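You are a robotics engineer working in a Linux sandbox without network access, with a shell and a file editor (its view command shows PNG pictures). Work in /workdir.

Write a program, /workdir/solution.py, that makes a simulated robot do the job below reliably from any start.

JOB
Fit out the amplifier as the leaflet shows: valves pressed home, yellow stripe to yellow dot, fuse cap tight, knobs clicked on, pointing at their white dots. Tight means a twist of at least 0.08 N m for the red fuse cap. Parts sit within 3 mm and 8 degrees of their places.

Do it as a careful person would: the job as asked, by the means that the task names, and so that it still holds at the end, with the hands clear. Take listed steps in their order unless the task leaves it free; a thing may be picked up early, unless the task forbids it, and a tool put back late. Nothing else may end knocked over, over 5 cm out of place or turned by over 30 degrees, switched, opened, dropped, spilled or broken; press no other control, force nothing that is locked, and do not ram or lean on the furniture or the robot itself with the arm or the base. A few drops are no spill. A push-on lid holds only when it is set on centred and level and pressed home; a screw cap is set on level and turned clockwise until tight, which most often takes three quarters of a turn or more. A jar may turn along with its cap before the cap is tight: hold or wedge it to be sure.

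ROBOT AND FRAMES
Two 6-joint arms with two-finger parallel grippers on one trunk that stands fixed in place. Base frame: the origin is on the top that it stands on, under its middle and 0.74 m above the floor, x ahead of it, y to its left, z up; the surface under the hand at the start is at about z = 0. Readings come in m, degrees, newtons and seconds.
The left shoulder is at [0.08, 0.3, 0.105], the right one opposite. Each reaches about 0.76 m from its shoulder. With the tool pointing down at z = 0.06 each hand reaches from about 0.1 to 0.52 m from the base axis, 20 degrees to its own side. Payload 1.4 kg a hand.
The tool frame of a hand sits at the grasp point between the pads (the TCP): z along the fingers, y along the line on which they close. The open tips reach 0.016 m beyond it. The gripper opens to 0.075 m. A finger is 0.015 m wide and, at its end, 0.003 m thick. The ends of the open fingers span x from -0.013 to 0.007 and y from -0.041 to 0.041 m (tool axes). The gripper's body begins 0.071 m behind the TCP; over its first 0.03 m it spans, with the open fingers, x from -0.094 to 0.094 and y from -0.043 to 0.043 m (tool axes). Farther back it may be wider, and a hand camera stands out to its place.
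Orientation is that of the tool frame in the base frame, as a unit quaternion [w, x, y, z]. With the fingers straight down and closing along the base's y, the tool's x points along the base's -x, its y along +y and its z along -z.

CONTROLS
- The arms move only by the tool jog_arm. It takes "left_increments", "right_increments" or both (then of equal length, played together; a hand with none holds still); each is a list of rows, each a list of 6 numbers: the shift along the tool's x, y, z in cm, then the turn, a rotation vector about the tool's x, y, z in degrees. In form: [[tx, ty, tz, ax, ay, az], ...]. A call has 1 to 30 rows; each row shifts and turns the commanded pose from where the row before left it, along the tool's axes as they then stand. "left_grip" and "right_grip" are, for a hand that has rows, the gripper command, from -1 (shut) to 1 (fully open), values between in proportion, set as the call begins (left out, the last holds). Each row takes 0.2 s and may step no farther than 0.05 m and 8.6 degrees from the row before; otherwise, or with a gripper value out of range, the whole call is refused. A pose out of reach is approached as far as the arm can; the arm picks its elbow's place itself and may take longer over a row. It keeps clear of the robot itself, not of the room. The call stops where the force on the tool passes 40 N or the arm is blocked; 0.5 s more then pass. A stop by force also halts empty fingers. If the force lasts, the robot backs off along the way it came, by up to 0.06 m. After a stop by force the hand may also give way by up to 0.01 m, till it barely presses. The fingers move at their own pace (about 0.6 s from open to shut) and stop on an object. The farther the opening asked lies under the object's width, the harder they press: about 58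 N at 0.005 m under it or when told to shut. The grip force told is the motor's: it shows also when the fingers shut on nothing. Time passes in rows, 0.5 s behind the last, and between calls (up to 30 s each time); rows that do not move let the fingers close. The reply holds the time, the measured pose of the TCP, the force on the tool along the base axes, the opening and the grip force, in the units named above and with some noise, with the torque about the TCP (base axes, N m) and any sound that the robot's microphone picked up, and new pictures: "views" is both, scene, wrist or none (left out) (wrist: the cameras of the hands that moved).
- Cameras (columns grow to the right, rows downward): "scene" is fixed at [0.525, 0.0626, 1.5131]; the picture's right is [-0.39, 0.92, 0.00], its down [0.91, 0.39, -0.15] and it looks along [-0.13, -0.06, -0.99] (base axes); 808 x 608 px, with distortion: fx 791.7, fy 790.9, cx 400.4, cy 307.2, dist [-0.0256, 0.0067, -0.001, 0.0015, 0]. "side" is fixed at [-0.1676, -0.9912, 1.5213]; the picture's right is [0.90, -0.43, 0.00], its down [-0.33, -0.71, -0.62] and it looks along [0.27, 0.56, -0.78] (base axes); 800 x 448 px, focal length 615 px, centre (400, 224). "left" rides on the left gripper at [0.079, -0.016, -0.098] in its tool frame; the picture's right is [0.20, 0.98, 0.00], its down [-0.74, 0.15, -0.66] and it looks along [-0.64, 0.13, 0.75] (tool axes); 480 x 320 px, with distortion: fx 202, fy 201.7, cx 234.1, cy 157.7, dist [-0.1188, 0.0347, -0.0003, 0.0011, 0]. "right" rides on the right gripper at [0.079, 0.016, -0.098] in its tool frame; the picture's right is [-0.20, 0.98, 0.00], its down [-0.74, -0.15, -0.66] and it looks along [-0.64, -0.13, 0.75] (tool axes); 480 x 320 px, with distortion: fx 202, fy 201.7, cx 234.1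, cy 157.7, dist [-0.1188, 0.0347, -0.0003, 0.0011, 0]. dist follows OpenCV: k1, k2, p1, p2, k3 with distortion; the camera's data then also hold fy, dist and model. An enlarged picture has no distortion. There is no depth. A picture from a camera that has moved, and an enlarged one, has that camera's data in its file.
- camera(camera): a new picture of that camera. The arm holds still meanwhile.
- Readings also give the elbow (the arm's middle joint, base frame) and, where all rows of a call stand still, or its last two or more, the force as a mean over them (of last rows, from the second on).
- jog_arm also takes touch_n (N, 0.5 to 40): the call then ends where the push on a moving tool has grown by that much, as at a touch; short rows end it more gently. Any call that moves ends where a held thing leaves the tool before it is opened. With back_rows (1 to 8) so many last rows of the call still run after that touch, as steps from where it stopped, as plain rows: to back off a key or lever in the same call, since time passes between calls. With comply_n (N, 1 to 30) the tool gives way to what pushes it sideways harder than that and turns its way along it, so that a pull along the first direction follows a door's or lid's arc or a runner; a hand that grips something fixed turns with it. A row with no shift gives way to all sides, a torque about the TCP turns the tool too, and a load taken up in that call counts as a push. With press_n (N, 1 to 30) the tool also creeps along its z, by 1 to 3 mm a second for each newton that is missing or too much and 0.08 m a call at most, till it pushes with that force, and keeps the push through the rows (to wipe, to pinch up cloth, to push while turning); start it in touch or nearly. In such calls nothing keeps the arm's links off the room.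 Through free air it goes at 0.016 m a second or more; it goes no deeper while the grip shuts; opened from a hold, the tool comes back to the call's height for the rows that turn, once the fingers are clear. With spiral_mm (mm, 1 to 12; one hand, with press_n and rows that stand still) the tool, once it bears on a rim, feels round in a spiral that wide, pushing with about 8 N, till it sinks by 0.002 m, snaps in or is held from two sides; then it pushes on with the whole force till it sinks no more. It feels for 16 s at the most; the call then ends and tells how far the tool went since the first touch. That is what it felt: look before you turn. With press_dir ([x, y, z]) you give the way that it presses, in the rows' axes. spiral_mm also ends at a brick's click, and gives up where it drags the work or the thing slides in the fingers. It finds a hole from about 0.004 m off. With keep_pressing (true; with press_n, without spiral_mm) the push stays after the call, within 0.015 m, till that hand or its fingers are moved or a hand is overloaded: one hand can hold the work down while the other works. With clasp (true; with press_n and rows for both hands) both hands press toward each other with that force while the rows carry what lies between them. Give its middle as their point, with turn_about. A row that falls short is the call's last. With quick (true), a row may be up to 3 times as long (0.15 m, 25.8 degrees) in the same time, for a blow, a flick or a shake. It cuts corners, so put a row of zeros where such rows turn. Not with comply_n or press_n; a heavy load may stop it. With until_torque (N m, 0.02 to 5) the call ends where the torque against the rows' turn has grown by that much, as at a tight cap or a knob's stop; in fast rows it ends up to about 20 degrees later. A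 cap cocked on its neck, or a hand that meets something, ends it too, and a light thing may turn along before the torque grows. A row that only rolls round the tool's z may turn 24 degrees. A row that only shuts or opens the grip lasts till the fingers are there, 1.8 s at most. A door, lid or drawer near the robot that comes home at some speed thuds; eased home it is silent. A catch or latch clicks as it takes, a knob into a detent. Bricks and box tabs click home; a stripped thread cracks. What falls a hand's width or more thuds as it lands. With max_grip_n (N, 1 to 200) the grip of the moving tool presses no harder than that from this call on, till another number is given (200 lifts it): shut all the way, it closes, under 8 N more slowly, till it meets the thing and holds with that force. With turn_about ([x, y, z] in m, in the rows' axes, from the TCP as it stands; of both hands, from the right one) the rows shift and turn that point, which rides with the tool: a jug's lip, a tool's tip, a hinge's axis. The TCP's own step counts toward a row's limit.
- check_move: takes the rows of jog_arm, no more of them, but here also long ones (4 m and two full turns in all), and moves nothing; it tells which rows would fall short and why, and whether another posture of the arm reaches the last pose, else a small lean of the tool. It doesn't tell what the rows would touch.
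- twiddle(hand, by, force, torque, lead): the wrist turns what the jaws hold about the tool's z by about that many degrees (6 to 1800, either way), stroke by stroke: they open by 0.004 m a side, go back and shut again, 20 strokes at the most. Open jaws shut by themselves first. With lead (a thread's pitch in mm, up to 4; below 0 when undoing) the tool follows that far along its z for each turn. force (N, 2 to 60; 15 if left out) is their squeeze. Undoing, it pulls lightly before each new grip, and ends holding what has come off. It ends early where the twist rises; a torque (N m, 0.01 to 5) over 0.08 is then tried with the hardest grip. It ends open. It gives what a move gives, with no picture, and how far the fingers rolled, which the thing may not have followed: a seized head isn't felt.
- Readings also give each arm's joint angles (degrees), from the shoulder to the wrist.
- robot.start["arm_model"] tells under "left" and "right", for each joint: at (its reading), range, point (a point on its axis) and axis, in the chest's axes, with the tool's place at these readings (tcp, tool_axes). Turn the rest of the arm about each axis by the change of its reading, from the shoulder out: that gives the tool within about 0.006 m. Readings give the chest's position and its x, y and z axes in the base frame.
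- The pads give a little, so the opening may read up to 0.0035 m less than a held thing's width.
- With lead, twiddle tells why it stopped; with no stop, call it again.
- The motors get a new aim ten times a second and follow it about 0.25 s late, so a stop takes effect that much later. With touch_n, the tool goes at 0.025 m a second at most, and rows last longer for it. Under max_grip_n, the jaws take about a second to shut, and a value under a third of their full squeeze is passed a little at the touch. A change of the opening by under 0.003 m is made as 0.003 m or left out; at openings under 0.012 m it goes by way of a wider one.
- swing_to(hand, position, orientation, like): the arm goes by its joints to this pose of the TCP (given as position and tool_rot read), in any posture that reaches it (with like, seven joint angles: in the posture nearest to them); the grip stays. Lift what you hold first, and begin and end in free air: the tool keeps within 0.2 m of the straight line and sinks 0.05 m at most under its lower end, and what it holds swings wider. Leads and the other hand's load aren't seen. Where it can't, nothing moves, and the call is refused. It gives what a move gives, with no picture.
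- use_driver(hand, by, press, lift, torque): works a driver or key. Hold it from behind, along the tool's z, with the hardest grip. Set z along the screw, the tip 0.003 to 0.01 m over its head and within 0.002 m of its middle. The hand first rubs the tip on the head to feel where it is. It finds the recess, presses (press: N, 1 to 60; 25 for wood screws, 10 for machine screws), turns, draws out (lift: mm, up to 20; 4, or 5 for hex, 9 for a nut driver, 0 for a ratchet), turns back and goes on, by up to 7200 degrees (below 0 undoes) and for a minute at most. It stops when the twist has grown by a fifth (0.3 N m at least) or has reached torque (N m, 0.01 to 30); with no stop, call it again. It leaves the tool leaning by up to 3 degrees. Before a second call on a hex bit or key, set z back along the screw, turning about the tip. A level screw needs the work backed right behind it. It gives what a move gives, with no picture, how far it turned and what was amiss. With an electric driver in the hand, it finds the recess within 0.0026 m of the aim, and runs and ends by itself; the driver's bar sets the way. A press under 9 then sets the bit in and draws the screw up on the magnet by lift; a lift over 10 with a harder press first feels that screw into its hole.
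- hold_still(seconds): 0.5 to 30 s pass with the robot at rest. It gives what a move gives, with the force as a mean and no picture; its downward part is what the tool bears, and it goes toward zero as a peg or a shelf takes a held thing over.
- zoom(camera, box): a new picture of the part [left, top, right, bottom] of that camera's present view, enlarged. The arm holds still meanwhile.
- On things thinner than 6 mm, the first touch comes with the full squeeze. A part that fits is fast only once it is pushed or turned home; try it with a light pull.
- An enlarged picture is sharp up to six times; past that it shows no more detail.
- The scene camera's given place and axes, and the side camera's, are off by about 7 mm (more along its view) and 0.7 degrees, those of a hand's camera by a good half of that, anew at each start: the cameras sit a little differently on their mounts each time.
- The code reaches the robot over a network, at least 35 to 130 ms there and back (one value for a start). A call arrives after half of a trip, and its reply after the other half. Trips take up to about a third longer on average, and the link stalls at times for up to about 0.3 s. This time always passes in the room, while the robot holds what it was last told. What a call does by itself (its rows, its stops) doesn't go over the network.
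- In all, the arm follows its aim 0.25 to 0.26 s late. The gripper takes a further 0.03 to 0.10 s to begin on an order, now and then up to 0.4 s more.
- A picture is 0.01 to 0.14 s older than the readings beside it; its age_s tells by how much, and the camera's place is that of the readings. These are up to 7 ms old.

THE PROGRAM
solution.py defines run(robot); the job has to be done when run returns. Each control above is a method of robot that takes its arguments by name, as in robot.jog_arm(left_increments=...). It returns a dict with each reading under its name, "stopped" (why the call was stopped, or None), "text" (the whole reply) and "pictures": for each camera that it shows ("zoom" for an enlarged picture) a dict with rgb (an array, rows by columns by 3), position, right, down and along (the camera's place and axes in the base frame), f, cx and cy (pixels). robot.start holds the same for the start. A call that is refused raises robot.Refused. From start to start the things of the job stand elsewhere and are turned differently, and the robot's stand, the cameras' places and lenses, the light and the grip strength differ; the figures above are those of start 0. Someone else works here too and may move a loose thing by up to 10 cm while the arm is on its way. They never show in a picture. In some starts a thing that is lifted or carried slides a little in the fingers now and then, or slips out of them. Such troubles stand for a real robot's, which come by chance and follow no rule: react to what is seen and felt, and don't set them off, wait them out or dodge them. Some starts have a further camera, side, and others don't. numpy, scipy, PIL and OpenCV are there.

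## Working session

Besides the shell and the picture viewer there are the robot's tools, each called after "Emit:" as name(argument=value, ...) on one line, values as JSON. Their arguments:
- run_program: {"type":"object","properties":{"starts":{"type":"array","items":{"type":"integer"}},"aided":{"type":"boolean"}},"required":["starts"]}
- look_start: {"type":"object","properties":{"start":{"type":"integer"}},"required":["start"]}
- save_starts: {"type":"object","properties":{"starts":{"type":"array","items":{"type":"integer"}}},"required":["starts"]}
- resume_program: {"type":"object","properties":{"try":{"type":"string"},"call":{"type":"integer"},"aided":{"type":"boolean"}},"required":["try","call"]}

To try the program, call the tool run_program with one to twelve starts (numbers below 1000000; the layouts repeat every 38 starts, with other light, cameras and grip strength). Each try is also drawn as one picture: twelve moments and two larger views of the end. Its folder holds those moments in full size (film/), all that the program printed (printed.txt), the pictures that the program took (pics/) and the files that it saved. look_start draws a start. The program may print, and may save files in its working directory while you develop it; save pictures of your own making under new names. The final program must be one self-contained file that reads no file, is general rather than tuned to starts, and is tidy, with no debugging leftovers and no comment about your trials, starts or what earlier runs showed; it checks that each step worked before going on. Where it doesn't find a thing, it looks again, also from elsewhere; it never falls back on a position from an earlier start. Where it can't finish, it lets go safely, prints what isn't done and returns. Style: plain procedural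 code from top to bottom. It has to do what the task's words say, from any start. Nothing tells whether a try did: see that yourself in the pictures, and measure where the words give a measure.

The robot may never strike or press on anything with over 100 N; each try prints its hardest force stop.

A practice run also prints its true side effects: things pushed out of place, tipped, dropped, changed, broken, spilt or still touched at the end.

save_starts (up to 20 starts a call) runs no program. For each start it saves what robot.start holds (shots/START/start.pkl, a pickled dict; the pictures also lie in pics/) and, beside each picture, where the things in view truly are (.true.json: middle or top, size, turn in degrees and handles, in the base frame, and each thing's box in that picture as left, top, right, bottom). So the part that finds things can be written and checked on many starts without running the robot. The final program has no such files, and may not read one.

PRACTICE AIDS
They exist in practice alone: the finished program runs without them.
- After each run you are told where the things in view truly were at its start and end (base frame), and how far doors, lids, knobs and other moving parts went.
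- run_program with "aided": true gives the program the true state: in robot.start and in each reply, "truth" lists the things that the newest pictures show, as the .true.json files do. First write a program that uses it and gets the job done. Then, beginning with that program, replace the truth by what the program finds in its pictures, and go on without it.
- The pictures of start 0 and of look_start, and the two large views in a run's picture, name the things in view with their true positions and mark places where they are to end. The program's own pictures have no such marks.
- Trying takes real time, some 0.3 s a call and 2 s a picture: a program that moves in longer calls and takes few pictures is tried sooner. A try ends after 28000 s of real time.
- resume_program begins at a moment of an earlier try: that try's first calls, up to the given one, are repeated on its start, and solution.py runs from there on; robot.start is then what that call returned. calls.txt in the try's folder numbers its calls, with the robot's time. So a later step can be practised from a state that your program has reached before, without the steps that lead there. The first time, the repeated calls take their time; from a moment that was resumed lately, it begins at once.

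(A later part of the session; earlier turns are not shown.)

```bash
cd /workdir; cat src/g_planning.py
```

```text
# ---------------------------------------------------------------- choosing grips and places

# Ways to grip each part: at which height, how far toward the fingertips, how wide it is there (mm), and a cost.
GRIPS = {"tall": [(38, 7, 29, 0), (52, 7, 29, 0), (66, 7, 29, 0), (52, 11.5, 29, 1), (11, 11.5, 32, 1)],
         "short": [(38, 7, 28, 0), (38, 11.5, 28, 1), (11, 11.5, 32, 1)],
         "fat": [(58, 5, 44, 0), (58, 11, 44, 1), (11, 11.5, 32, 1.5)],
         "can": [(52, 7, 39, 0), (67, 7, 39, 0), (14, 7, 39, 3)],
         "fuse": [(28, 11, 6, 0), (26, 16.5, 6, 8), (26, 19.5, 6, 8), (26, 21.5, 6, 8)],
         "cap": [(19, 9, 26, 0), (13, 11, 26, 3), (7, 9, 26, 3)],
         "knob": [(12, 9, 24, 0), (9, 12, 24, 3), (6, 9, 24, 3)]}
SQUEEZE = {"tall": 50, "short": 50, "fat": 50, "can": 11, "fuse": 18, "cap": 28, "knob": 50}  # N
# Leans in degrees at which a part may be let go on the table.  From a slant a knob or a cap settles on a face.
RELEASES = {"tall": (92,), "short": (97,), "fat": (98,), "can": (90,), "fuse": (90,),
            "cap": (103, 26), "knob": (103, 26)}
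STEPS = 36
SPINS = np.arange(STEPS) * 2 * np.pi / STEPS
TILTS = np.array([0, 10, 20, 32, 45, 56, 67, 78, 90, 105, 120, 135, 148]) * DEG
MARKED = VALVES + ("knob",)  # parts whose spin matters
# How far above its seat a part first touches the chassis, and where else it may catch on the way down (mm).
LEDGES = {"tall": (13,), "short": (13,), "fat": (13,), "can": (72, 35, 14), "fuse": (18,),
          "cap": (17, 7), "knob": (12,)}


def grip_families(kind):
    """For each way to grip a part: tool poses in its frame by azimuth and tilt, the width, and the cost."""
    families = []
    for height, depth, width, cost in GRIPS[kind]:
        grips = shift(height * MM * UP) @ turn(1, np.pi + np.r_[TILTS, -TILTS[1:]]) @ shift(-depth * MM * UP)
        balls = np.vstack([finger_balls((width + 1) * MM), body_balls("left")])
        grips = grips[(solid_distance(SOLIDS[kind], carry(grips, balls[:, :3])) > balls[:, 3]).all(1)]
        families.append((turn(2, SPINS)[:, None] @ grips, width * MM, cost))
    return families


def backed_off(hand, kind, poses, grips):
    """Tool poses from which open fingers slide straight onto a part; pitched outward where the wrist needs it."""
    down, across = np.maximum(-grips[..., 2, 2], 1e-3), np.maximum(length(grips[..., :2, 2]), 1e-3)
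    over_top = (HEIGHT[kind] + 10 * MM + 6 * MM * across - carry(grips, FINGERTIP)[..., 2]) / down
    distance = np.minimum(over_top, (GRIPS[kind][0][2] / 2 + 12) * MM / across + 10 * MM)
    plain = poses @ grips @ shift(np.multiply.outer(-distance, UP))
    tip = carry(plain, FINGERTIP)
    pivot = shift(tip) @ turn(2, np.arctan2(*(tip - shoulder(hand)).T[1::-1]).T)
    pitched = pivot @ turn(1, -12 * DEG) @ inverse(pivot) @ plain
    return np.where((joints_for(hand, plain)[1] > 5 * DEG)[..., None, None], plain, pitched)


def grip_costs(hand, item, poses, grips, rise, opening):
    """How awkward it is to take or leave a part at poses with grips; infinite where it cannot be done.

    The part has to `rise` straight up, and the fingers need room to stand at an `opening`.
    Grips that are only planned need more room, as they never come out quite so.
    """
    actual = item is S.arm[hand].held and grips.ndim == 2
    least_room, least_gap = (0.7 * DEG, 0.2 * MM) if actual else (2.5 * DEG, 1.2 * MM)
    poses, grips = np.broadcast_arrays(poses, grips)
    tools = poses @ grips
    costs, able = np.full(tools.shape[:-2], np.inf), nominal_joints(hand, tools)[1] & (tools[..., 2, 2] < 0.3)
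    able &= (carry(tools, body_balls(hand)[:, :3])[..., 2] > 0.01).all(-1)
    tools, backed = tools[able], backed_off(hand, item.kind, poses[able], grips[able])
    joints, room = joints_for(hand, np.stack([tools, backed, lifted(tools, rise)]))
    room = np.minimum(room, 82 * DEG - np.abs(joints[..., 4])).min(0)
    free = np.where((room > least_room) & (np.ptp(joints, axis=0).max(-1) < 50 * DEG), np.inf, 0.0)
    things = [other for other in S.things if other is not item] + arm_things(OTHER[hand], parked(OTHER[hand]))
    for along in (0.0, 1.0, 0.5):
        left = free > least_gap
        rows = joints[0][left] + along * (joints[1][left] - joints[0][left])
        gaps = clearance(hand, rows, finger_balls(opening), things, 0.012)
        free[left] = np.minimum(free[left], gaps - 3 * MM * along)
    found = np.maximum(1.5 - room / (7 * DEG), 0) ** 2 + np.maximum(1.6 - free / (5 * MM), 0) ** 2
    for rows in joints[:2, free > least_gap]:
        found[free > least_gap] += np.clip(2 - own_gap(hand, rows, finger_balls(opening)) / 0.015, 0, 2)
    for failed in S.shunned:
        apart = np.linalg.norm((tools - failed)[:, :3], axis=1) @ [0, 1, 2, 50]
        found += 4 * np.exp(-apart ** 2)
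    costs[able] = np.where(free > least_gap, found, np.inf)
    return costs


def leaving_costs(hand, item, sites, grips, width):
    """Costs, by site, spin and grip, of setting a part down; the first site is its seat in the amplifier."""
    tilt = np.arccos(np.clip(-grips[..., 2, 2], -1, 1))
    costs = []
    for number, site in enumerate(sites):
        poses = site @ turn(2, SPINS) if grips.ndim == 2 else site
        rise = (7 + LEDGES[item.kind][0]) * MM if number == 0 else 0.02
        slant = tilt / (30 * DEG) if number == 0 else tilt / (90 * DEG) * (lean(site) < 1)
        costs.append(grip_costs(hand, item, poses, grips, rise, width + 8 * MM) + slant ** 2)
    return np.array(costs)


def table_spots(item, count):
    """Free places on the table, spread out: for each hand in turn a roomy one near the amplifier."""
    spots = lattice(np.arange(0.1, 0.5, 0.02), np.arange(-0.54, 0.55, 0.02), [0])
    others = [other for other in S.things if other is not item] + fixed_things()
    room = gap(spots[:, None] + 0.02 * UP, 0.0, others, -1.0, 0.1) - HEIGHT[item.kind] / 2
    merit, chosen = 12 * np.minimum(room, 0.04) - length(spots - S.chassis.pose[:3, 3]) - np.abs(spots[:, 1]), []
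    for hand in list(SIDE) * (count // 2):
        fit = (room > 0.022) & (np.abs(length((spots - shoulder(hand))[:, :2]) - 0.33) < 0.14)
        if fit.any():
            chosen.append(spots[fit][merit[fit].argmax()])
            room[length(spots - chosen[-1]) < 0.07] = 0
    return chosen


def resting_sites(item, choice):
    """Poses in which a part may be set down on its way: none, upright ones, or also lying ones."""
    sites = []
    if choice > 0 and item.kind in VALVES:
        others = [other for other in solid_things(item) if other.kind not in HOLES]
        sites += [hole for hole in holes() if overlap("can", hole, others) < 0]
    elif choice > 0 and item.kind == "fuse":
        sites += [block.pose @ shift(FUSE_HOLE - 14 * MM * UP) for block in S.things if block.kind == "small block"]
    elif choice > 0:
        sites += [shift(spot) for spot in table_spots(item, 6)]
    if choice > 1:
        sites += [shift(spot + 2 * MM * UP) @ turn(2, angle) @ resting(item.kind, tilt * DEG)
                  for spot in table_spots(item, 6) for angle in SPINS[::6] for tilt in RELEASES[item.kind]]
    return sites


def prospects(item, seat, choice):
    """Sites for a part, and the costs of the rest of its way: from each site and spin, and from each grip.

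    A valve is seated only once its stripe has shown plainly, in the hand or standing in a block, and any other
    part only once it has stood upright.  So the costs by hand and grip come twice: sure of the part, and unsure.
    """
    sites, families = [seat] + resting_sites(item, choice), grip_families(item.kind)
    costs = np.concatenate([np.stack([leaving_costs(hand, item, sites, grips, width) + cost / 2 for hand in SIDE], 1)
                            for grips, width, cost in families], -1).astype(np.float32)
    doubled = np.concatenate([costs, costs], 2)
    spun = [doubled[:, :, k:k + STEPS] for k in range(STEPS)]  # spin, site, hand, azimuth, tilt
    remaining = np.full((len(sites), STEPS), np.inf, np.float32)
    remaining[0, :1 if item.kind in MARKED else STEPS] = 0
    seating = np.min([some[0] + rest for some, rest in zip(spun, remaining[0])], 0)
    cameras = carry(np.concatenate([grips for grips, _, _ in families], 1), S.arm["left"].mount[:3, 3] * [1, 0, 1])
    in_hand = (unit(cameras - np.array([16, 0, 11]) * MM)[..., 0] > 0.33) & (item.kind in VALVES)
    toward = [unit(shoulder(nearer_first(site[:3, 3])[0]) - site[:3, 3]) for site in sites]
    on_site = np.array([(((site @ turn(2, SPINS))[:, :3, 0] @ way > 0.3) | (item.kind not in VALVES)) & (lean(site) < 1)
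                        for site, way in zip(sites, toward)])
    for _ in range(5):
        detour = np.min([(some[1:] + rest[1:, None, None, None]).min(0, initial=np.inf)
                         for some, rest in zip(spun, remaining.T)], 0)
        sure = np.minimum(detour, seating)
        unsure = np.where(in_hand, sure, detour)
        for spin, some in enumerate(spun):
            onward = np.where(on_site[1:, spin, None, None, None], sure, unsure)
            remaining[1:, spin] = 3 + (some[1:] + onward).min((1, 2, 3))
    return SimpleNamespace(sites=sites, remaining=remaining, seating=seating, sure=sure, unsure=unsure)


def nearer_first(point):
    return sorted(SIDE, key=lambda hand: length(point - shoulder(hand)))


PLAYS = (7 * MM, 3.5 * MM)  # room on either side between the open fingers and a part


def taking_costs(item, pose):
    """Costs, by play, hand, azimuth and tilt, of taking a part up from a pose."""
    families = grip_families(item.kind)
    return np.array([[np.hstack([grip_costs(hand, item, pose, grips, 0.022, width + 2 * play) + cost / 2
                                 for grips, width, cost in families]) + (play < 5 * MM) for hand in SIDE]
                     for play in PLAYS])


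def room_round(item, poses):
    """The gap that a part would have to other things at each of these poses."""
    balls, others = part_balls(item.kind), [other for other in S.things if other is not item] + fixed_things()
    return gap(carry(poses, balls[:, :3]), balls[:, 3], others, -1.0)


def new_route(cost, item, seat, hand, grip, width, opening, direct=False, skew=np.eye(4)):
    """How a part is to be taken: `direct` if straight to its seat; the closing fingers move it by `skew`."""
    return SimpleNamespace(cost=cost, item=item, seat=seat, hand=hand, grip=grip, width=width, opening=opening,
                           direct=direct, skew=skew, fallen=item.kind not in VALVES and lean(item.pose) > 1, tries=0)


def plan(item, seat):
    """The first grip on the cheapest way to a part's seat, with set-downs and new grips where needed."""
    taking = taking_costs(item, item.pose)
    known = lean(item.pose) < 1 and (item.mark == "exact" or item.kind not in VALVES)
    if not np.isfinite(taking).any():
        return None
    for choice in range(3):
        ahead = prospects(item, seat, choice)
        total = taking + np.minimum(ahead.sure if known else ahead.unsure, 60)  # with no way in sight, move it anyhow
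        if total.min() < taking.min() + 4 + 7 * choice:
            break
    play, hand, azimuth, tilt = best = np.unravel_index(total.argmin(), total.shape)
    grip, width = [(grip, width) for grips, width, _ in grip_families(item.kind) for grip in grips[azimuth]][tilt]
    return new_route(total.min(), item, seat, list(SIDE)[hand], grip, width, width + 2 * PLAYS[play],
                     direct=known and ahead.seating[best[1:]] <= ahead.sure[best[1:]])


def plan_askew(item, seat):
    """A grip that comes down askew or off centre on a wedged lying part; the closing fingers draw it in."""
    across, routes = unit(np.cross(UP, item.pose[:3, 2])), []
    least_room = min(room_round(item, item.pose[None])[0], 0) - 2 * MM
    for (grips, width, extra), (height, *_) in zip(grip_families(item.kind), GRIPS[item.kind]):
        pivot = carry(item.pose, height * MM * UP)
        for angle, aside in lattice(np.arange(-40, 41, 10) * DEG, np.arange(-14, 15, 7) * MM):
            pose = shift(pivot + aside * across) @ turn(2, angle) @ shift(-pivot) @ item.pose
            level = grips[np.abs((pose @ grips)[..., 2, 1]) < 0.36]
            opening = min((width + 26 * MM * abs(np.sin(angle))) / np.cos(angle) + 2 * abs(aside) + 7 * MM, 0.075)
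            if not len(level) or room_round(item, pose[None])[0] < least_room:
                continue
            for hand in SIDE:  # with a stand-in, the open fingers have to clear the part itself as well
                costs = grip_costs(hand, stand_in(item), pose, level, 0.022, opening)
                cost = costs.min() + extra / 2 + (angle / (20 * DEG)) ** 2 + (aside / 0.01) ** 2
                routes.append(new_route(cost, item, seat, hand, level[costs.argmin()], width, opening,
                                        skew=inverse(item.pose) @ pose))
    return min(routes, key=lambda route: route.cost, default=None)


def cradles(item):
    """Tool poses, in a lying part's frame, in which half open fingertips rest on it; with the opening and a cost."""
    for height, width in sorted({(height * MM, width * MM) for height, _, width, _ in GRIPS[item.kind]}):
        for part, cost in ((0.75, 0.0), (0.5, 1.0)):
            roll, slant, flip = lattice(np.arange(-30, 31, 10) * DEG, np.arange(-60, 61, 15) * DEG, (0, np.pi)).T
            outward = np.sqrt(1 - part ** 2) * width / 2 + 6 * MM * np.abs(np.sin(slant))
            tips = np.outer(outward, [1, 0, 0]) + height * UP
            grips = (turn(2, np.arctan2(*item.pose[2, 1::-1]) + roll) @ shift(tips) @ turn(1, slant - np.pi / 2)
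                     @ turn(2, flip) @ shift(-FINGERTIP))
            yield grips, part * width, cost + (roll / (25 * DEG)) ** 2 + (slant / (60 * DEG)) ** 2


def plan_drag(item):
    """A way to drag a lying part over the table to where the fingers get round it."""
    directions = turn(2, SPINS + heading(item.pose @ turn(1, -np.pi / 2)))[:, None, :3, 0]
    moves = np.arange(0, 0.14, 0.012)[:, None] * directions
    poses = shift(moves) @ item.pose
    room = room_round(item, poses)
    ways = np.where(np.minimum.accumulate(room, 1) > min(room[0, 0], 2 * MM) - 2 * MM, length(moves) / 0.04, np.inf)
    options = []
    for hand in SIDE:
        for grips, opening, extra in cradles(item):
            costs = grip_costs(hand, item, item.pose, grips, 0.01, opening) + extra
            options += [(costs[k], hand, grips[k], opening, extra[k]) for k in np.flatnonzero(costs < np.inf)]
    options = sorted(options, key=lambda option: option[0])[:12]
    if not options:
        return None
    along = np.array([np.maximum.accumulate(grip_costs(hand, item, poses, grip, 0.01, opening), 1) + more
                      for _, hand, grip, opening, more in options])
    totals, tried = along.min(0) + ways + np.maximum(3 - room / (8 * MM), 0) ** 2, []
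    totals[:, :2] = np.inf
    while np.isfinite(totals).any() and len(tried) < 10:
        way, step = np.unravel_index(totals.argmin(), totals.shape)
        tried.append((totals[way, step] + 2 * min(taking_costs(item, poses[way, step]).min(), 15), way, step))
        totals[length(moves - moves[way, step]) < 0.02] = np.inf
    if not tried:
        return None
    cost, way, step = min(tried)
    _, hand, grip, opening, _ = options[along[:, way, step].argmin()]
    return SimpleNamespace(cost=cost, item=item, hand=hand, grip=grip, opening=opening, move=moves[way, step])


def choose_place(route):
    """The best pose in which to leave the part as it is now held, and whether that is its seat.

    After two failures the seat is left for another grip, after three only the table will do.
    """
    item, grip = route.item, inverse(S.arm[route.hand].hold)
    unready = route.tries > 2 or route.fallen or (item.kind in MARKED and item.mark != "exact")
    for choice in range(3):
        ahead = prospects(item, route.seat, choice)
        sites, remaining = ahead.sites, ahead.remaining
        remaining[1:] = np.minimum(remaining[1:], 99)
        remaining[0] += np.inf if unready else 0
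        remaining[[route.tries > 3 and in_block(item.kind, site) is not None for site in sites]] = np.inf
        total = leaving_costs(route.hand, item, sites, grip, route.width) + remaining
        site, spin = np.unravel_index(total.argmin(), total.shape)
        if total.min() < (4 + 7 * choice if choice < 2 else np.inf):
            return sites[site] @ turn(2, SPINS[spin]), site == 0
    return any_place(route), False


def any_place(route):
    """A pose in which to leave a part low over the table, leaning as it now hangs in the fingers."""
    hand, item, arm = route.hand, route.item, S.arm[route.hand]
    pose = tool(hand) @ arm.hold
    x, y, _ = carry(pose, HEIGHT[item.kind] / 2 * UP)
    pose = shift([-x, -y, 3 * MM - lowest(hand, arm.joints, load_balls(hand))]) @ pose
    poses = np.concatenate([shift(spot) @ turn(2, SPINS) @ pose for spot in table_spots(item, 20)])
    costs = grip_costs(hand, item, poses, inverse(arm.hold), 0.02, route.width + 8 * MM)
    if not np.isfinite(costs).any():
        raise Setback(f"there is no place for the {NAMES[item.kind]}")
    route.tries = max(route.tries, 4)
    return poses[costs.argmin()]


def in_block(kind, pose):
    """The block in which a part at this pose stands, if any."""
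    blocks = [item for item in S.things if item.kind in HOLES]
    return next((block for block in blocks if overlap(kind, lifted(pose, -0.02), [block]) > 0), None)


NAMES = {"tall": "tall valve", "short": "short valve", "fat": "fat valve", "can": "screening can", "fuse": "fuse",
         "cap": "fuse cap", "knob": "knob"}


def seats():
    """The parts' kinds and seats, in the chassis frame, in the order of the leaflet's steps."""
    valves = zip(["tall"] * 4 + ["fat"] + ["short"] * 2, shift(SOCKETS) @ turn(2, -np.pi / 2))
    cans = [("can", shift([x, y, PLATE])) for x, y, _ in SOCKETS[5:]]
    fuse = [("fuse", shift(HOLDER - 18 * MM * UP)), ("cap", shift(HOLDER - 7 * MM * UP))]
    knobs = [("knob", shift(shaft - 12 * MM * UP) @ turn(2, np.pi / 2)) for shaft in SHAFTS]
    return list(valves) + cans + fuse + knobs
```

```bash
cd /workdir; cat src/b_world.py src/c_motion.py
```

```text
# ---------------------------------------------------------------- shapes

# The chassis frame has x along the long side and y toward the transformers.
PLATE, SOCKET_TOP, HOLDER_TOP, SHAFT_TOP = 52 * MM, 66 * MM, 74 * MM, 68 * MM
SOCKETS = np.array([[x, y, SOCKET_TOP / MM] for x, y in
                    ((-124, 6), (-66, 6), (-8, 6), (50, 6), (118, 6), (-124, -58), (-60, -58))]) * MM
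HOLDER = np.array([-4 * MM, -58 * MM, HOLDER_TOP])
SHAFTS = np.array([[x, -58, SHAFT_TOP / MM] for x in (44, 85, 126)]) * MM
YELLOW_DOTS = SOCKETS - [0, 13.5 * MM, 0]
WHITE_DOTS = np.array([[x, -39 * MM, PLATE] for x in SHAFTS[:, 0]])
LEAD, THREAD = 1.5 * MM, 4.5 * MM  # how far the fuse cap goes down in one turn, and in all
KEY_PLAY = 13 * DEG  # how far a valve can turn either way in its socket
BLOCK_TOP = 18 * MM
HOLES = {"large block": lattice((-33, 33), (-70, 0, 70), [18]) * MM, "small block": np.array([[-27, 0, 18]]) * MM}
FUSE_HOLE = np.array([33, 0, 18]) * MM
CELL, CLUTTER_TOP = 2 * MM, 26 * MM


def box(x, y, z, rounding=0.0):
    """A solid from its spans in mm; `rounding` rounds its upright edges."""
    spans = np.array([x, y, z]) * MM
    return spans.mean(1), (spans[:, 1] - spans[:, 0]) / 2, rounding * MM


def rod(radius, bottom, top, x=0.0, y=0.0):
    return box((x - radius, x + radius), (y - radius, y + radius), (bottom, top), radius)


SOLIDS = {
    "tall": [rod(16, 0, 22), rod(14.5, 22, 91), rod(10, -13, 0)],
    "short": [rod(16, 0, 22), rod(14, 22, 58), rod(10, -13, 0)],
    "fat": [rod(16, 0, 102), rod(19.5, 32, 80), rod(22, 44, 70), rod(10, -13, 0)],
    "can": [rod(19.5, 0, 79)],
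    "fuse": [rod(3, 0, 32)],
    "cap": [rod(13, 0, 26)],
    "knob": [rod(12, 0, 18)],
    "large block": [box((-60, 60), (-100, 100), (0, 18))],
    "small block": [box((-56, 56), (-28, 28), (0, 18))],
    "chassis": ([box((-164, 164), (-112, 112), (0, PLATE / MM + 2)), rod(8, 0, HOLDER_TOP / MM, *HOLDER[:2] / MM)]
                + [box(x, (50, 105), (0, 104), 5) for x in ((-144, -72), (-56, 16), (54, 143))]
                + [rod(17, 0, z, x, y) for x, y, z in SOCKETS / MM]
                + [rod(3, 0, z, x, y) for x, y, z in SHAFTS / MM]),
    "leaflet": [box((-220, 220), (-10, 305), (-120, 8))],
    "clutter": [box((0, 760), (0, 1600), (0, CLUTTER_TOP / MM))],
    "mast": [rod(58, 0, 80), rod(42, 0, 900)],
    "pedestal": [rod(36, -105, 35), box((-37, 37), (-100, 100), (-105, -101))],
    "base": [box((-36, 36), (-100, 100), (-105, -38), 30)],  # the robot keeps its hand clear of this
    "upper arm": [box((-32, 32), (-42, 42), (-32, 300), 15)],
    "forearm": [box((-35, 40), (-40, 40), (-35, 90), 10), box((0, 215), (-34, 34), (25, 92), 10)],
    "hand": [box((-150, 110), (-70, 70), (-280, 20), 30)],
}
CORNERS = {kind: np.concatenate([centre + half * lattice((-1, 1), (-1, 1), (-1, 1)) for centre, half, _ in solids])
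           for kind, solids in SOLIDS.items()}


def thing(kind, pose, **more):
    """A thing on the table: `checked` from close by, `home` once it is fitted.

    Its stripe or pointer lies toward +x; that `mark` is unseen (so guessed), rough or exact.
    """
    return SimpleNamespace(kind=kind, pose=pose, checked=False, mark="unseen", home=False, drags=0, **more)


def stand_in(item, **changes):
    """A copy of a thing to try changes on."""
    return SimpleNamespace(**{"stands_for": item, **vars(item), **changes})


def solid_distance(solids, points):
    """Signed distance of points from a set of solids."""
    nearest = np.inf
    for centre, half, rounding in solids:
        x, y, z = (np.abs(points[..., k] - centre[k]) - half[k] for k in range(3))
        x, y = x + rounding, y + rounding
        flat = np.hypot(np.maximum(x, 0), np.maximum(y, 0)) + np.minimum(np.maximum(x, y), 0) - rounding
        solid = np.hypot(np.maximum(flat, 0), np.maximum(z, 0)) + np.minimum(np.maximum(flat, z), 0)
        nearest = np.minimum(nearest, solid)
    return nearest


def clutter_distance(item, points):
    """Distance of points from the things that are no part of the job, as mapped on the table."""
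    cells = np.clip(np.rint(points[:, :2] / CELL).astype(int), 0, np.array(item.map.shape) - 1)
    flat, z = item.map[cells[:, 0], cells[:, 1]], points[:, 2] - CLUTTER_TOP
    return np.hypot(np.maximum(flat, 0), np.maximum(z, 0)) + np.minimum(np.maximum(flat, z), 0)


def corners(item):
    return carry(item.pose, CORNERS[item.kind])


def gap(points, radii, things, table, enough=0.05):
    """Least gap between each set of balls (n, m, 3) and the things or the table, if not enough."""
    flat, size = points.reshape(-1, 3), np.broadcast_to(radii, points.shape[:-1]).ravel()
    low, high = np.ascontiguousarray(flat.T) - size - enough, np.ascontiguousarray(flat.T) + size + enough
    least, most, nearest = low.min(1, initial=9), high.max(1, initial=-9), flat[:, 2] - table
    for item in things:
        hull = corners(item)
        start, end = hull.min(0), hull.max(0)
        if (start < most).all() and (end > least).all():
            near = np.flatnonzero((low[2] < end[2]) & (low[0] < end[0]) & (high[0] > start[0])
                                  & (low[1] < end[1]) & (high[1] > start[1]))
            local = carry(inverse(item.pose), flat[near])
            found = (clutter_distance(item, local) if item.kind == "clutter"
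                     else solid_distance(SOLIDS[item.kind], local))
            nearest[near] = np.minimum(nearest[near], found)
    return (nearest - size).reshape(points.shape[:-1]).min(-1, initial=enough)


def finger_back(z):
    """The x of a finger's slanting edge at this z, both in mm in the tool frame."""
    return np.interp(z, (-52, -36, -10, 16), (-93, -55, -30, -6))


def finger_balls(opening):
    """Rows of x, y, z and radius that outline the fingers in the tool frame."""
    rows = []
    for z in (16.5, 11, 5, -2, -10, -18, -26, -35, -44, -53):
        radius = np.interp(z, (-43, -25, -10, 16), (10, 6, 3, 1.5))
        front, back = 6.5 - radius, finger_back(z) + radius
        for x in np.linspace(front, back, int((front - back) / (4 + 1.2 * radius)) + 2):
            rows += [(x, side * (opening / MM / 2 + radius), z, radius) for side in (-1, 1)]
    return np.array(rows) * MM


def body_balls(hand):
    """Balls that outline the rest of the gripper and its camera."""
    rows = [(x, y, -72, 14) for x in (-82, -57, -32, -6) for y in (-32, -11, 11, 32)]
    rows += [(-44, 0, z, 32) for z in (-105, -135, -165)] + [(-80, 0, -96, 18)]
    rows += [(x, -SIDE[hand] * x / 5, -117 + x / 10, 8) for x in (0, 15, 30, 45, 60)]
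    return np.array(rows + [(87, -18 * SIDE[hand], -108, 21)]) * MM


def part_balls(kind):
    """Balls that outline a round part in its own frame."""
    rows = []
    for centre, half, radius in SOLIDS[kind]:
        rim = min(radius, 5 * MM)
        for z in np.linspace(rim - half[2], half[2] - rim, int(half[2] / (8 * MM)) + 2) + centre[2]:
            rows += [(*(radius - rim) * np.array([np.cos(a), np.sin(a)]), z, rim) for a in np.arange(8) * np.pi / 4]
    return np.array(rows)


ARM_BALLS = {1: [(0, 0, 150, 42), (0, 0, 205, 45), (0, 0, 264, 55)],
             2: [(0, 0, 50, 52), (50, 0, 60, 42), (95, 0, 60, 38), (140, 0, 60, 38), (185, 0, 60, 40),
                 (245, 0, 60, 48)],
             3: [(37, 0, 0, 38), (74, 0, 0, 36), (74, 0, 42, 36), (74, 0, 80, 38)]}


def arm_things(hand, joints):
    frames = true_frames(hand, joints)
    return [thing("upper arm", frames[1]), thing("forearm", frames[2]), thing("hand", frames[6])]


def fixed_things():
    """The robot's mast and the pedestals of its arms."""
    origin = np.mean([arm.errors[2, :3] for arm in S.arm.values()], 0) * [1, 1, 0]
    return [thing("mast", shift(origin))] + [thing("pedestal", shift(origin + shoulder(hand))) for hand in SIDE]


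def own_gap(hand, joints, balls):
    """Room between what rides on the tool and the rest of its arm, both as they are and as the robot reckons them."""
    balls, true, read = np.vstack([balls, body_balls(hand)]), true_frames(hand, joints), link_frames(hand, joints)
    upper, fore, read_upper, base = (
        (solid_distance(SOLIDS[kind], carry(inverse(frame) @ tools, balls[:, :3])) - balls[:, 3]).min(-1)
        for kind, frame, tools in (("upper arm", true[1], true[6]), ("forearm", true[2], true[6]),
                                   ("upper arm", read[1], read[6]), ("base", shift(shoulder(hand)), read[6])))
    ahead = (inverse(read[0]) @ read[4])[..., 0, 3] - 0.06  # near the first joint's axis the posture may flip
    room = np.min([upper - 2 * MM, read_upper - 12 * MM, base - 12 * MM, ahead / 2], 0)
    return np.where(fore > 8 * MM, room, -1.0)


def clearance(hand, joints, balls, things, enough=0.05):
    """Least gap between an arm and the things or the robot itself, at each row of joint readings.

    `balls` is what rides on the tool besides the gripper's body: fingers and load.
    """
    if len(joints) > 500:
        return in_batches(lambda some: clearance(hand, some, balls, things, enough), joints, 500)
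    frames = true_frames(hand, joints)
    groups = [(6, np.vstack([balls, body_balls(hand)]))] + [(k, np.array(rows) * MM) for k, rows in ARM_BALLS.items()]
    points = np.concatenate([carry(frames[k], rows[:, :3]) for k, rows in groups], -2)
    radii = np.concatenate([rows[:, 3] for _, rows in groups])
    return np.minimum(own_gap(hand, joints, balls), gap(points, radii, things + fixed_things(), 0.0, enough))


# ---------------------------------------------------------------- moving

HEADROOM = 0.13  # all loose things are lower than this
LEEWAY = np.array([0.8, 1.2, 1.2, 2.5, 2.5, 2.5]) * DEG  # how far an aim may lead a joint in free air


def read_pose(reply, hand):
    pose = shift(reply[hand + "_position"])
    pose[:3, :3] = Rotation.from_quat(reply[hand + "_tool_rot"], scalar_first=True).as_matrix()
    return pose


def take_in(reply):
    for hand, arm in S.arm.items():
        arm.joints = nominal_joints(hand, read_pose(reply, hand))[0]
        arm.opening = reply[hand + "_grip_width"]
    S.reply, S.clicked = reply, S.clicked or "snap" in str(reply.get("heard"))


def tool(hand):
    return tool_at(hand, S.arm[hand].joints)


def subdivided(start, end, step):
    """Joint rows from just after `start` to `end`, none farther apart than `step`."""
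    return np.linspace(start, end, int(np.abs(end - start).max() / step) + 2)[1:]


def row_poses(hand, start, end, pace):
    """Nominal tool poses, one per row, along a straight line in joint space."""
    poses = link_frames(hand, np.vstack([start, subdivided(start, end, 0.25 * DEG)]))[6]
    steps = to_vector(inverse(poses[:-1]) @ poses[1:])
    effort = np.maximum(length(steps[:, :3]) / 0.04, length(steps[:, 3:]) / (7.5 * DEG))
    effort = np.r_[0, np.cumsum(np.maximum(effort, np.abs(end - start).max() / len(steps) / (9 * DEG)))] / pace
    shares = np.interp(np.linspace(0, effort[-1], int(effort[-1]) + 2)[1:], effort, np.linspace(0, 1, len(effort)))
    return list(link_frames(hand, start + shares[:, None] * (end - start))[6])


def send(hand, aims, pace=1.0, **options):
    """Lead the commanded joints through these aims; a repeated aim makes a pause."""
    arm = S.arm[hand]
    poses = [link_frames(hand, arm.aim)[6]]
    for start, end in zip([arm.aim] + list(aims), aims):
        poses += row_poses(hand, start, end, pace)
    poses = np.array(poses)
    rows = (to_vector(inverse(poses[:-1]) @ poses[1:]) * np.repeat([100, 1 / DEG], 3)).tolist()
    arm.aim = np.array(aims[-1])
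    for first in range(0, len(rows), 30):
        take_in(S.robot.jog_arm(**{hand + "_increments": rows[first:first + 30]}, **options))
        reason = S.reply["stopped"] or next((told for key, told in S.reply.items() if "out of reach" in key), None)
        if reason:
            command(hand, arm.joints)
            raise Setback(f"the {hand} arm stopped: {reason}")


def command(hand, joints):
    """State the joints' aim outright; rows only add to it, and their small errors add up."""
    pose, S.arm[hand].aim = link_frames(hand, joints)[6], joints
    try:
        take_in(S.robot.swing_to(hand=hand, position=pose[:3, 3].tolist(), like=S.reply[hand + "_joint angles"],
                                 orientation=Rotation.from_matrix(pose[:3, :3]).as_quat(scalar_first=True).tolist()))
    except S.robot.Refused:
        log('SWING REFUSED')  # dev
        take_in(S.robot.hold_still(seconds=0.5))


def set_jaws(hand, opening, force=200):
    arm = S.arm[hand]
    arm.asked = opening
    send(hand, [arm.aim], **{hand + "_grip": float(np.clip(opening / 0.0375 - 1, -1, 1))}, max_grip_n=force)


def load_balls(hand):
    """Balls for the fingers as they stand and for what they hold."""
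    arm = S.arm[hand]
    balls = finger_balls(max(arm.opening, arm.asked))
    if arm.held:
        load = part_balls(arm.held.kind)
        balls = np.vstack([balls, np.c_[carry(arm.hold, load[:, :3]), load[:, 3]]])
    return balls


def obstacles(hand, *spared):
    spared = spared + tuple(arm.held for arm in S.arm.values())
    things = [item for item in S.things if not any(item is other for other in spared)]
    return things + arm_things(OTHER[hand], S.arm[OTHER[hand]].joints)


def lowest(hand, joints, balls):
    """Height of the lowest point of the hand and its load."""
    balls, tools = np.vstack([balls, body_balls(hand)]), tool_at(hand, joints)
    return (tools[..., 2, :3] @ balls[:, :3].T - balls[:, 3]).min(-1) + tools[..., 2, 3]


def plan_path(hand, start, end, margin, climb):
    """Joint waypoints that keep a margin to everything, by growing trees from both ends.

    Away from its ends the path climbs (metres per radian) over whatever may stand about unseen.
    """
    balls, things = load_balls(hand), obstacles(hand)
    ends = np.array([start, end])
    at_ends, low_ends = clearance(hand, ends, balls, things) - 2 * MM, lowest(hand, ends, balls) - 2 * MM
    weights = np.array([1.0, 1.0, 0.8, 0.5, 0.4, 0.3])

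    def free_part(a, b):
        rows = subdivided(a * weights, b * weights, 1.2 * DEG) / weights
        from_ends = length((rows[:, None] - ends) * weights)
        needed = np.minimum(margin, (at_ends + 0.05 * from_ends).min(1))
        height = np.minimum(HEADROOM, (low_ends + climb * from_ends).min(1))
        blocked = np.flatnonzero((clearance(hand, rows, balls, things) < needed) | (lowest(hand, rows, balls) < height))
        return rows[:max(blocked[0] - 1, 0)] if len(blocked) else rows, not len(blocked)

    def grow(tree, target):
        parent = length((np.array([node for node, _ in tree]) - target) * weights).argmin()
        rows, reached = free_part(tree[parent][0], target)
        if len(rows):
            tree.append((rows[-1], parent))
        return len(rows) > 0, reached

    def branch(tree):
        nodes, index = [], len(tree) - 1
        while index is not None:
            node, index = tree[index]
            nodes.append(node)
        return nodes

    if free_part(start, end)[1]:
        return [end]
    trees = [(start, None)], [(end, None)]
    for attempt in range(500):
        one, other = trees[attempt % 2], trees[1 - attempt % 2]
        spread = min(8 + attempt / 2, 60) * DEG
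        target = one[0][0] + S.random.uniform(0, 0.6) * (other[0][0] - one[0][0]) + S.random.normal(0, spread, 6)
        target = np.clip(target, LOW + 4 * DEG, HIGH - 4 * DEG)
        target[2] = max(target[2], -60 * DEG)
        if grow(one, target)[0] and grow(other, one[-1][0])[1]:
            break
    else:
        return None
    path = branch(trees[0])[::-1] + branch(trees[1])[1:]
    for _ in range(30):
        i, j = np.sort(S.random.uniform(0, len(path) - 1, 2))
        a, b = (path[int(k)] + k % 1 * (path[int(k) + 1] - path[int(k)]) for k in (i, j))
        if int(i) < int(j) and free_part(a, b)[1]:
            path = path[:int(i) + 1] + [a, b] + path[int(j) + 1:]
    kept = [0]
    while kept[-1] < len(path) - 1:
        kept.append(next(k for k in range(len(path) - 1, kept[-1], -1)
                         if k == kept[-1] + 1 or free_part(path[kept[-1]], path[k])[1]))
    return [path[k] for k in kept[1:]]


def travel(hand, joints):
    """Go to these joint readings round whatever is in the way."""
    arm = S.arm[hand]
    for margin, climb in ((0.03, 0.2), (0.02, 0.05), (0.01, 0.0)):
        path = plan_path(hand, arm.aim, joints, margin, climb)
        if path:
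            arm.refuge = None
            send(hand, np.repeat(path, 2, axis=0))
            if np.abs(arm.aim - arm.joints).max() > 0.8 * DEG:
                was = (arm.aim - arm.joints) / DEG  # dev
                command(hand, joints)
                log('  resync', hand, was, (arm.aim - arm.joints) / DEG)  # dev
            arm.refuge = tool(hand)  # where to draw back to after a setback
            return
    raise Setback(f"no free path for the {hand} arm")


def parked(hand, swing=125):
    return np.array([swing * SIDE[hand], -15, 10, 75, 0, 0]) * DEG


def park(hand, swing=125):
    if np.abs(S.arm[hand].aim - parked(hand, swing)).max() > DEG:
        travel(hand, parked(hand, swing))


def between(start, end, step=0.012):
    """Poses along a straight line from just after `start` to `end`."""
    change = to_vector(inverse(start) @ end)
    count = int(max(length(change[:3]) / step, length(change[3:]) / (4 * DEG))) + 2
    return start @ from_vector(np.linspace(0, 1, count)[1:, None] * change)


def nearest_joints(hand, pose):
    """Joint readings for a pose; where it is just out of reach, the fingertips keep to it and the tool leans."""
    joints, room = joints_for(hand, pose)
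    if room > 0.5 * DEG:
        return joints
    low, high = np.maximum(LOW + DEG, [-9, -9, -64 * DEG, -9, -9, -9]), HIGH - DEG

    def misfit(trial):
        change = to_vector(shift(-FINGERTIP) @ inverse(pose) @ tool_at(hand, trial) @ shift(FINGERTIP))
        return change / np.repeat([1.5 * MM, 10 * DEG], 3)

    fit = least_squares(misfit, np.clip(joints, low + 0.01, high - 0.01), bounds=(low, high))
    if length(fit.fun) > 1:
        raise Setback(f"a pose is out of the {hand} arm's reach")
    return fit.x


def glide(hand, pose):
    """Move the tool along a straight line."""
    arm = S.arm[hand]
    joints = [nearest_joints(hand, step) for step in between(tool(hand), pose)]
    send(hand, joints + np.clip(arm.aim - arm.joints, -0.5 * DEG, 0.5 * DEG), 0.3)


def steer(hand, pose, point, tolerance=0.7 * MM):
    """Correct the tool's pose till a point on it is in place, the height counting less; returns what is left."""
    arm, wanted = S.arm[hand], nearest_joints(hand, pose)
    for corrections in range(7):
        miss = length((carry(tool(hand), point) - carry(pose, point)) * [1, 1, 0.5])
        if miss < tolerance or corrections == 6:
            return miss
        send(hand, [wanted + np.clip(arm.aim - wanted + 0.8 * (wanted - arm.joints), -LEEWAY, LEEWAY)])


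def bearing(hand, pose, point, force):
    """The joint aim with which the tool, held up at this pose, presses down at a point with a force."""
    joints = joints_for(hand, pose)[0]
    return joints + joint_torques(true_frames(hand, joints), carry(pose, point), -force * UP) / STIFFNESS
```

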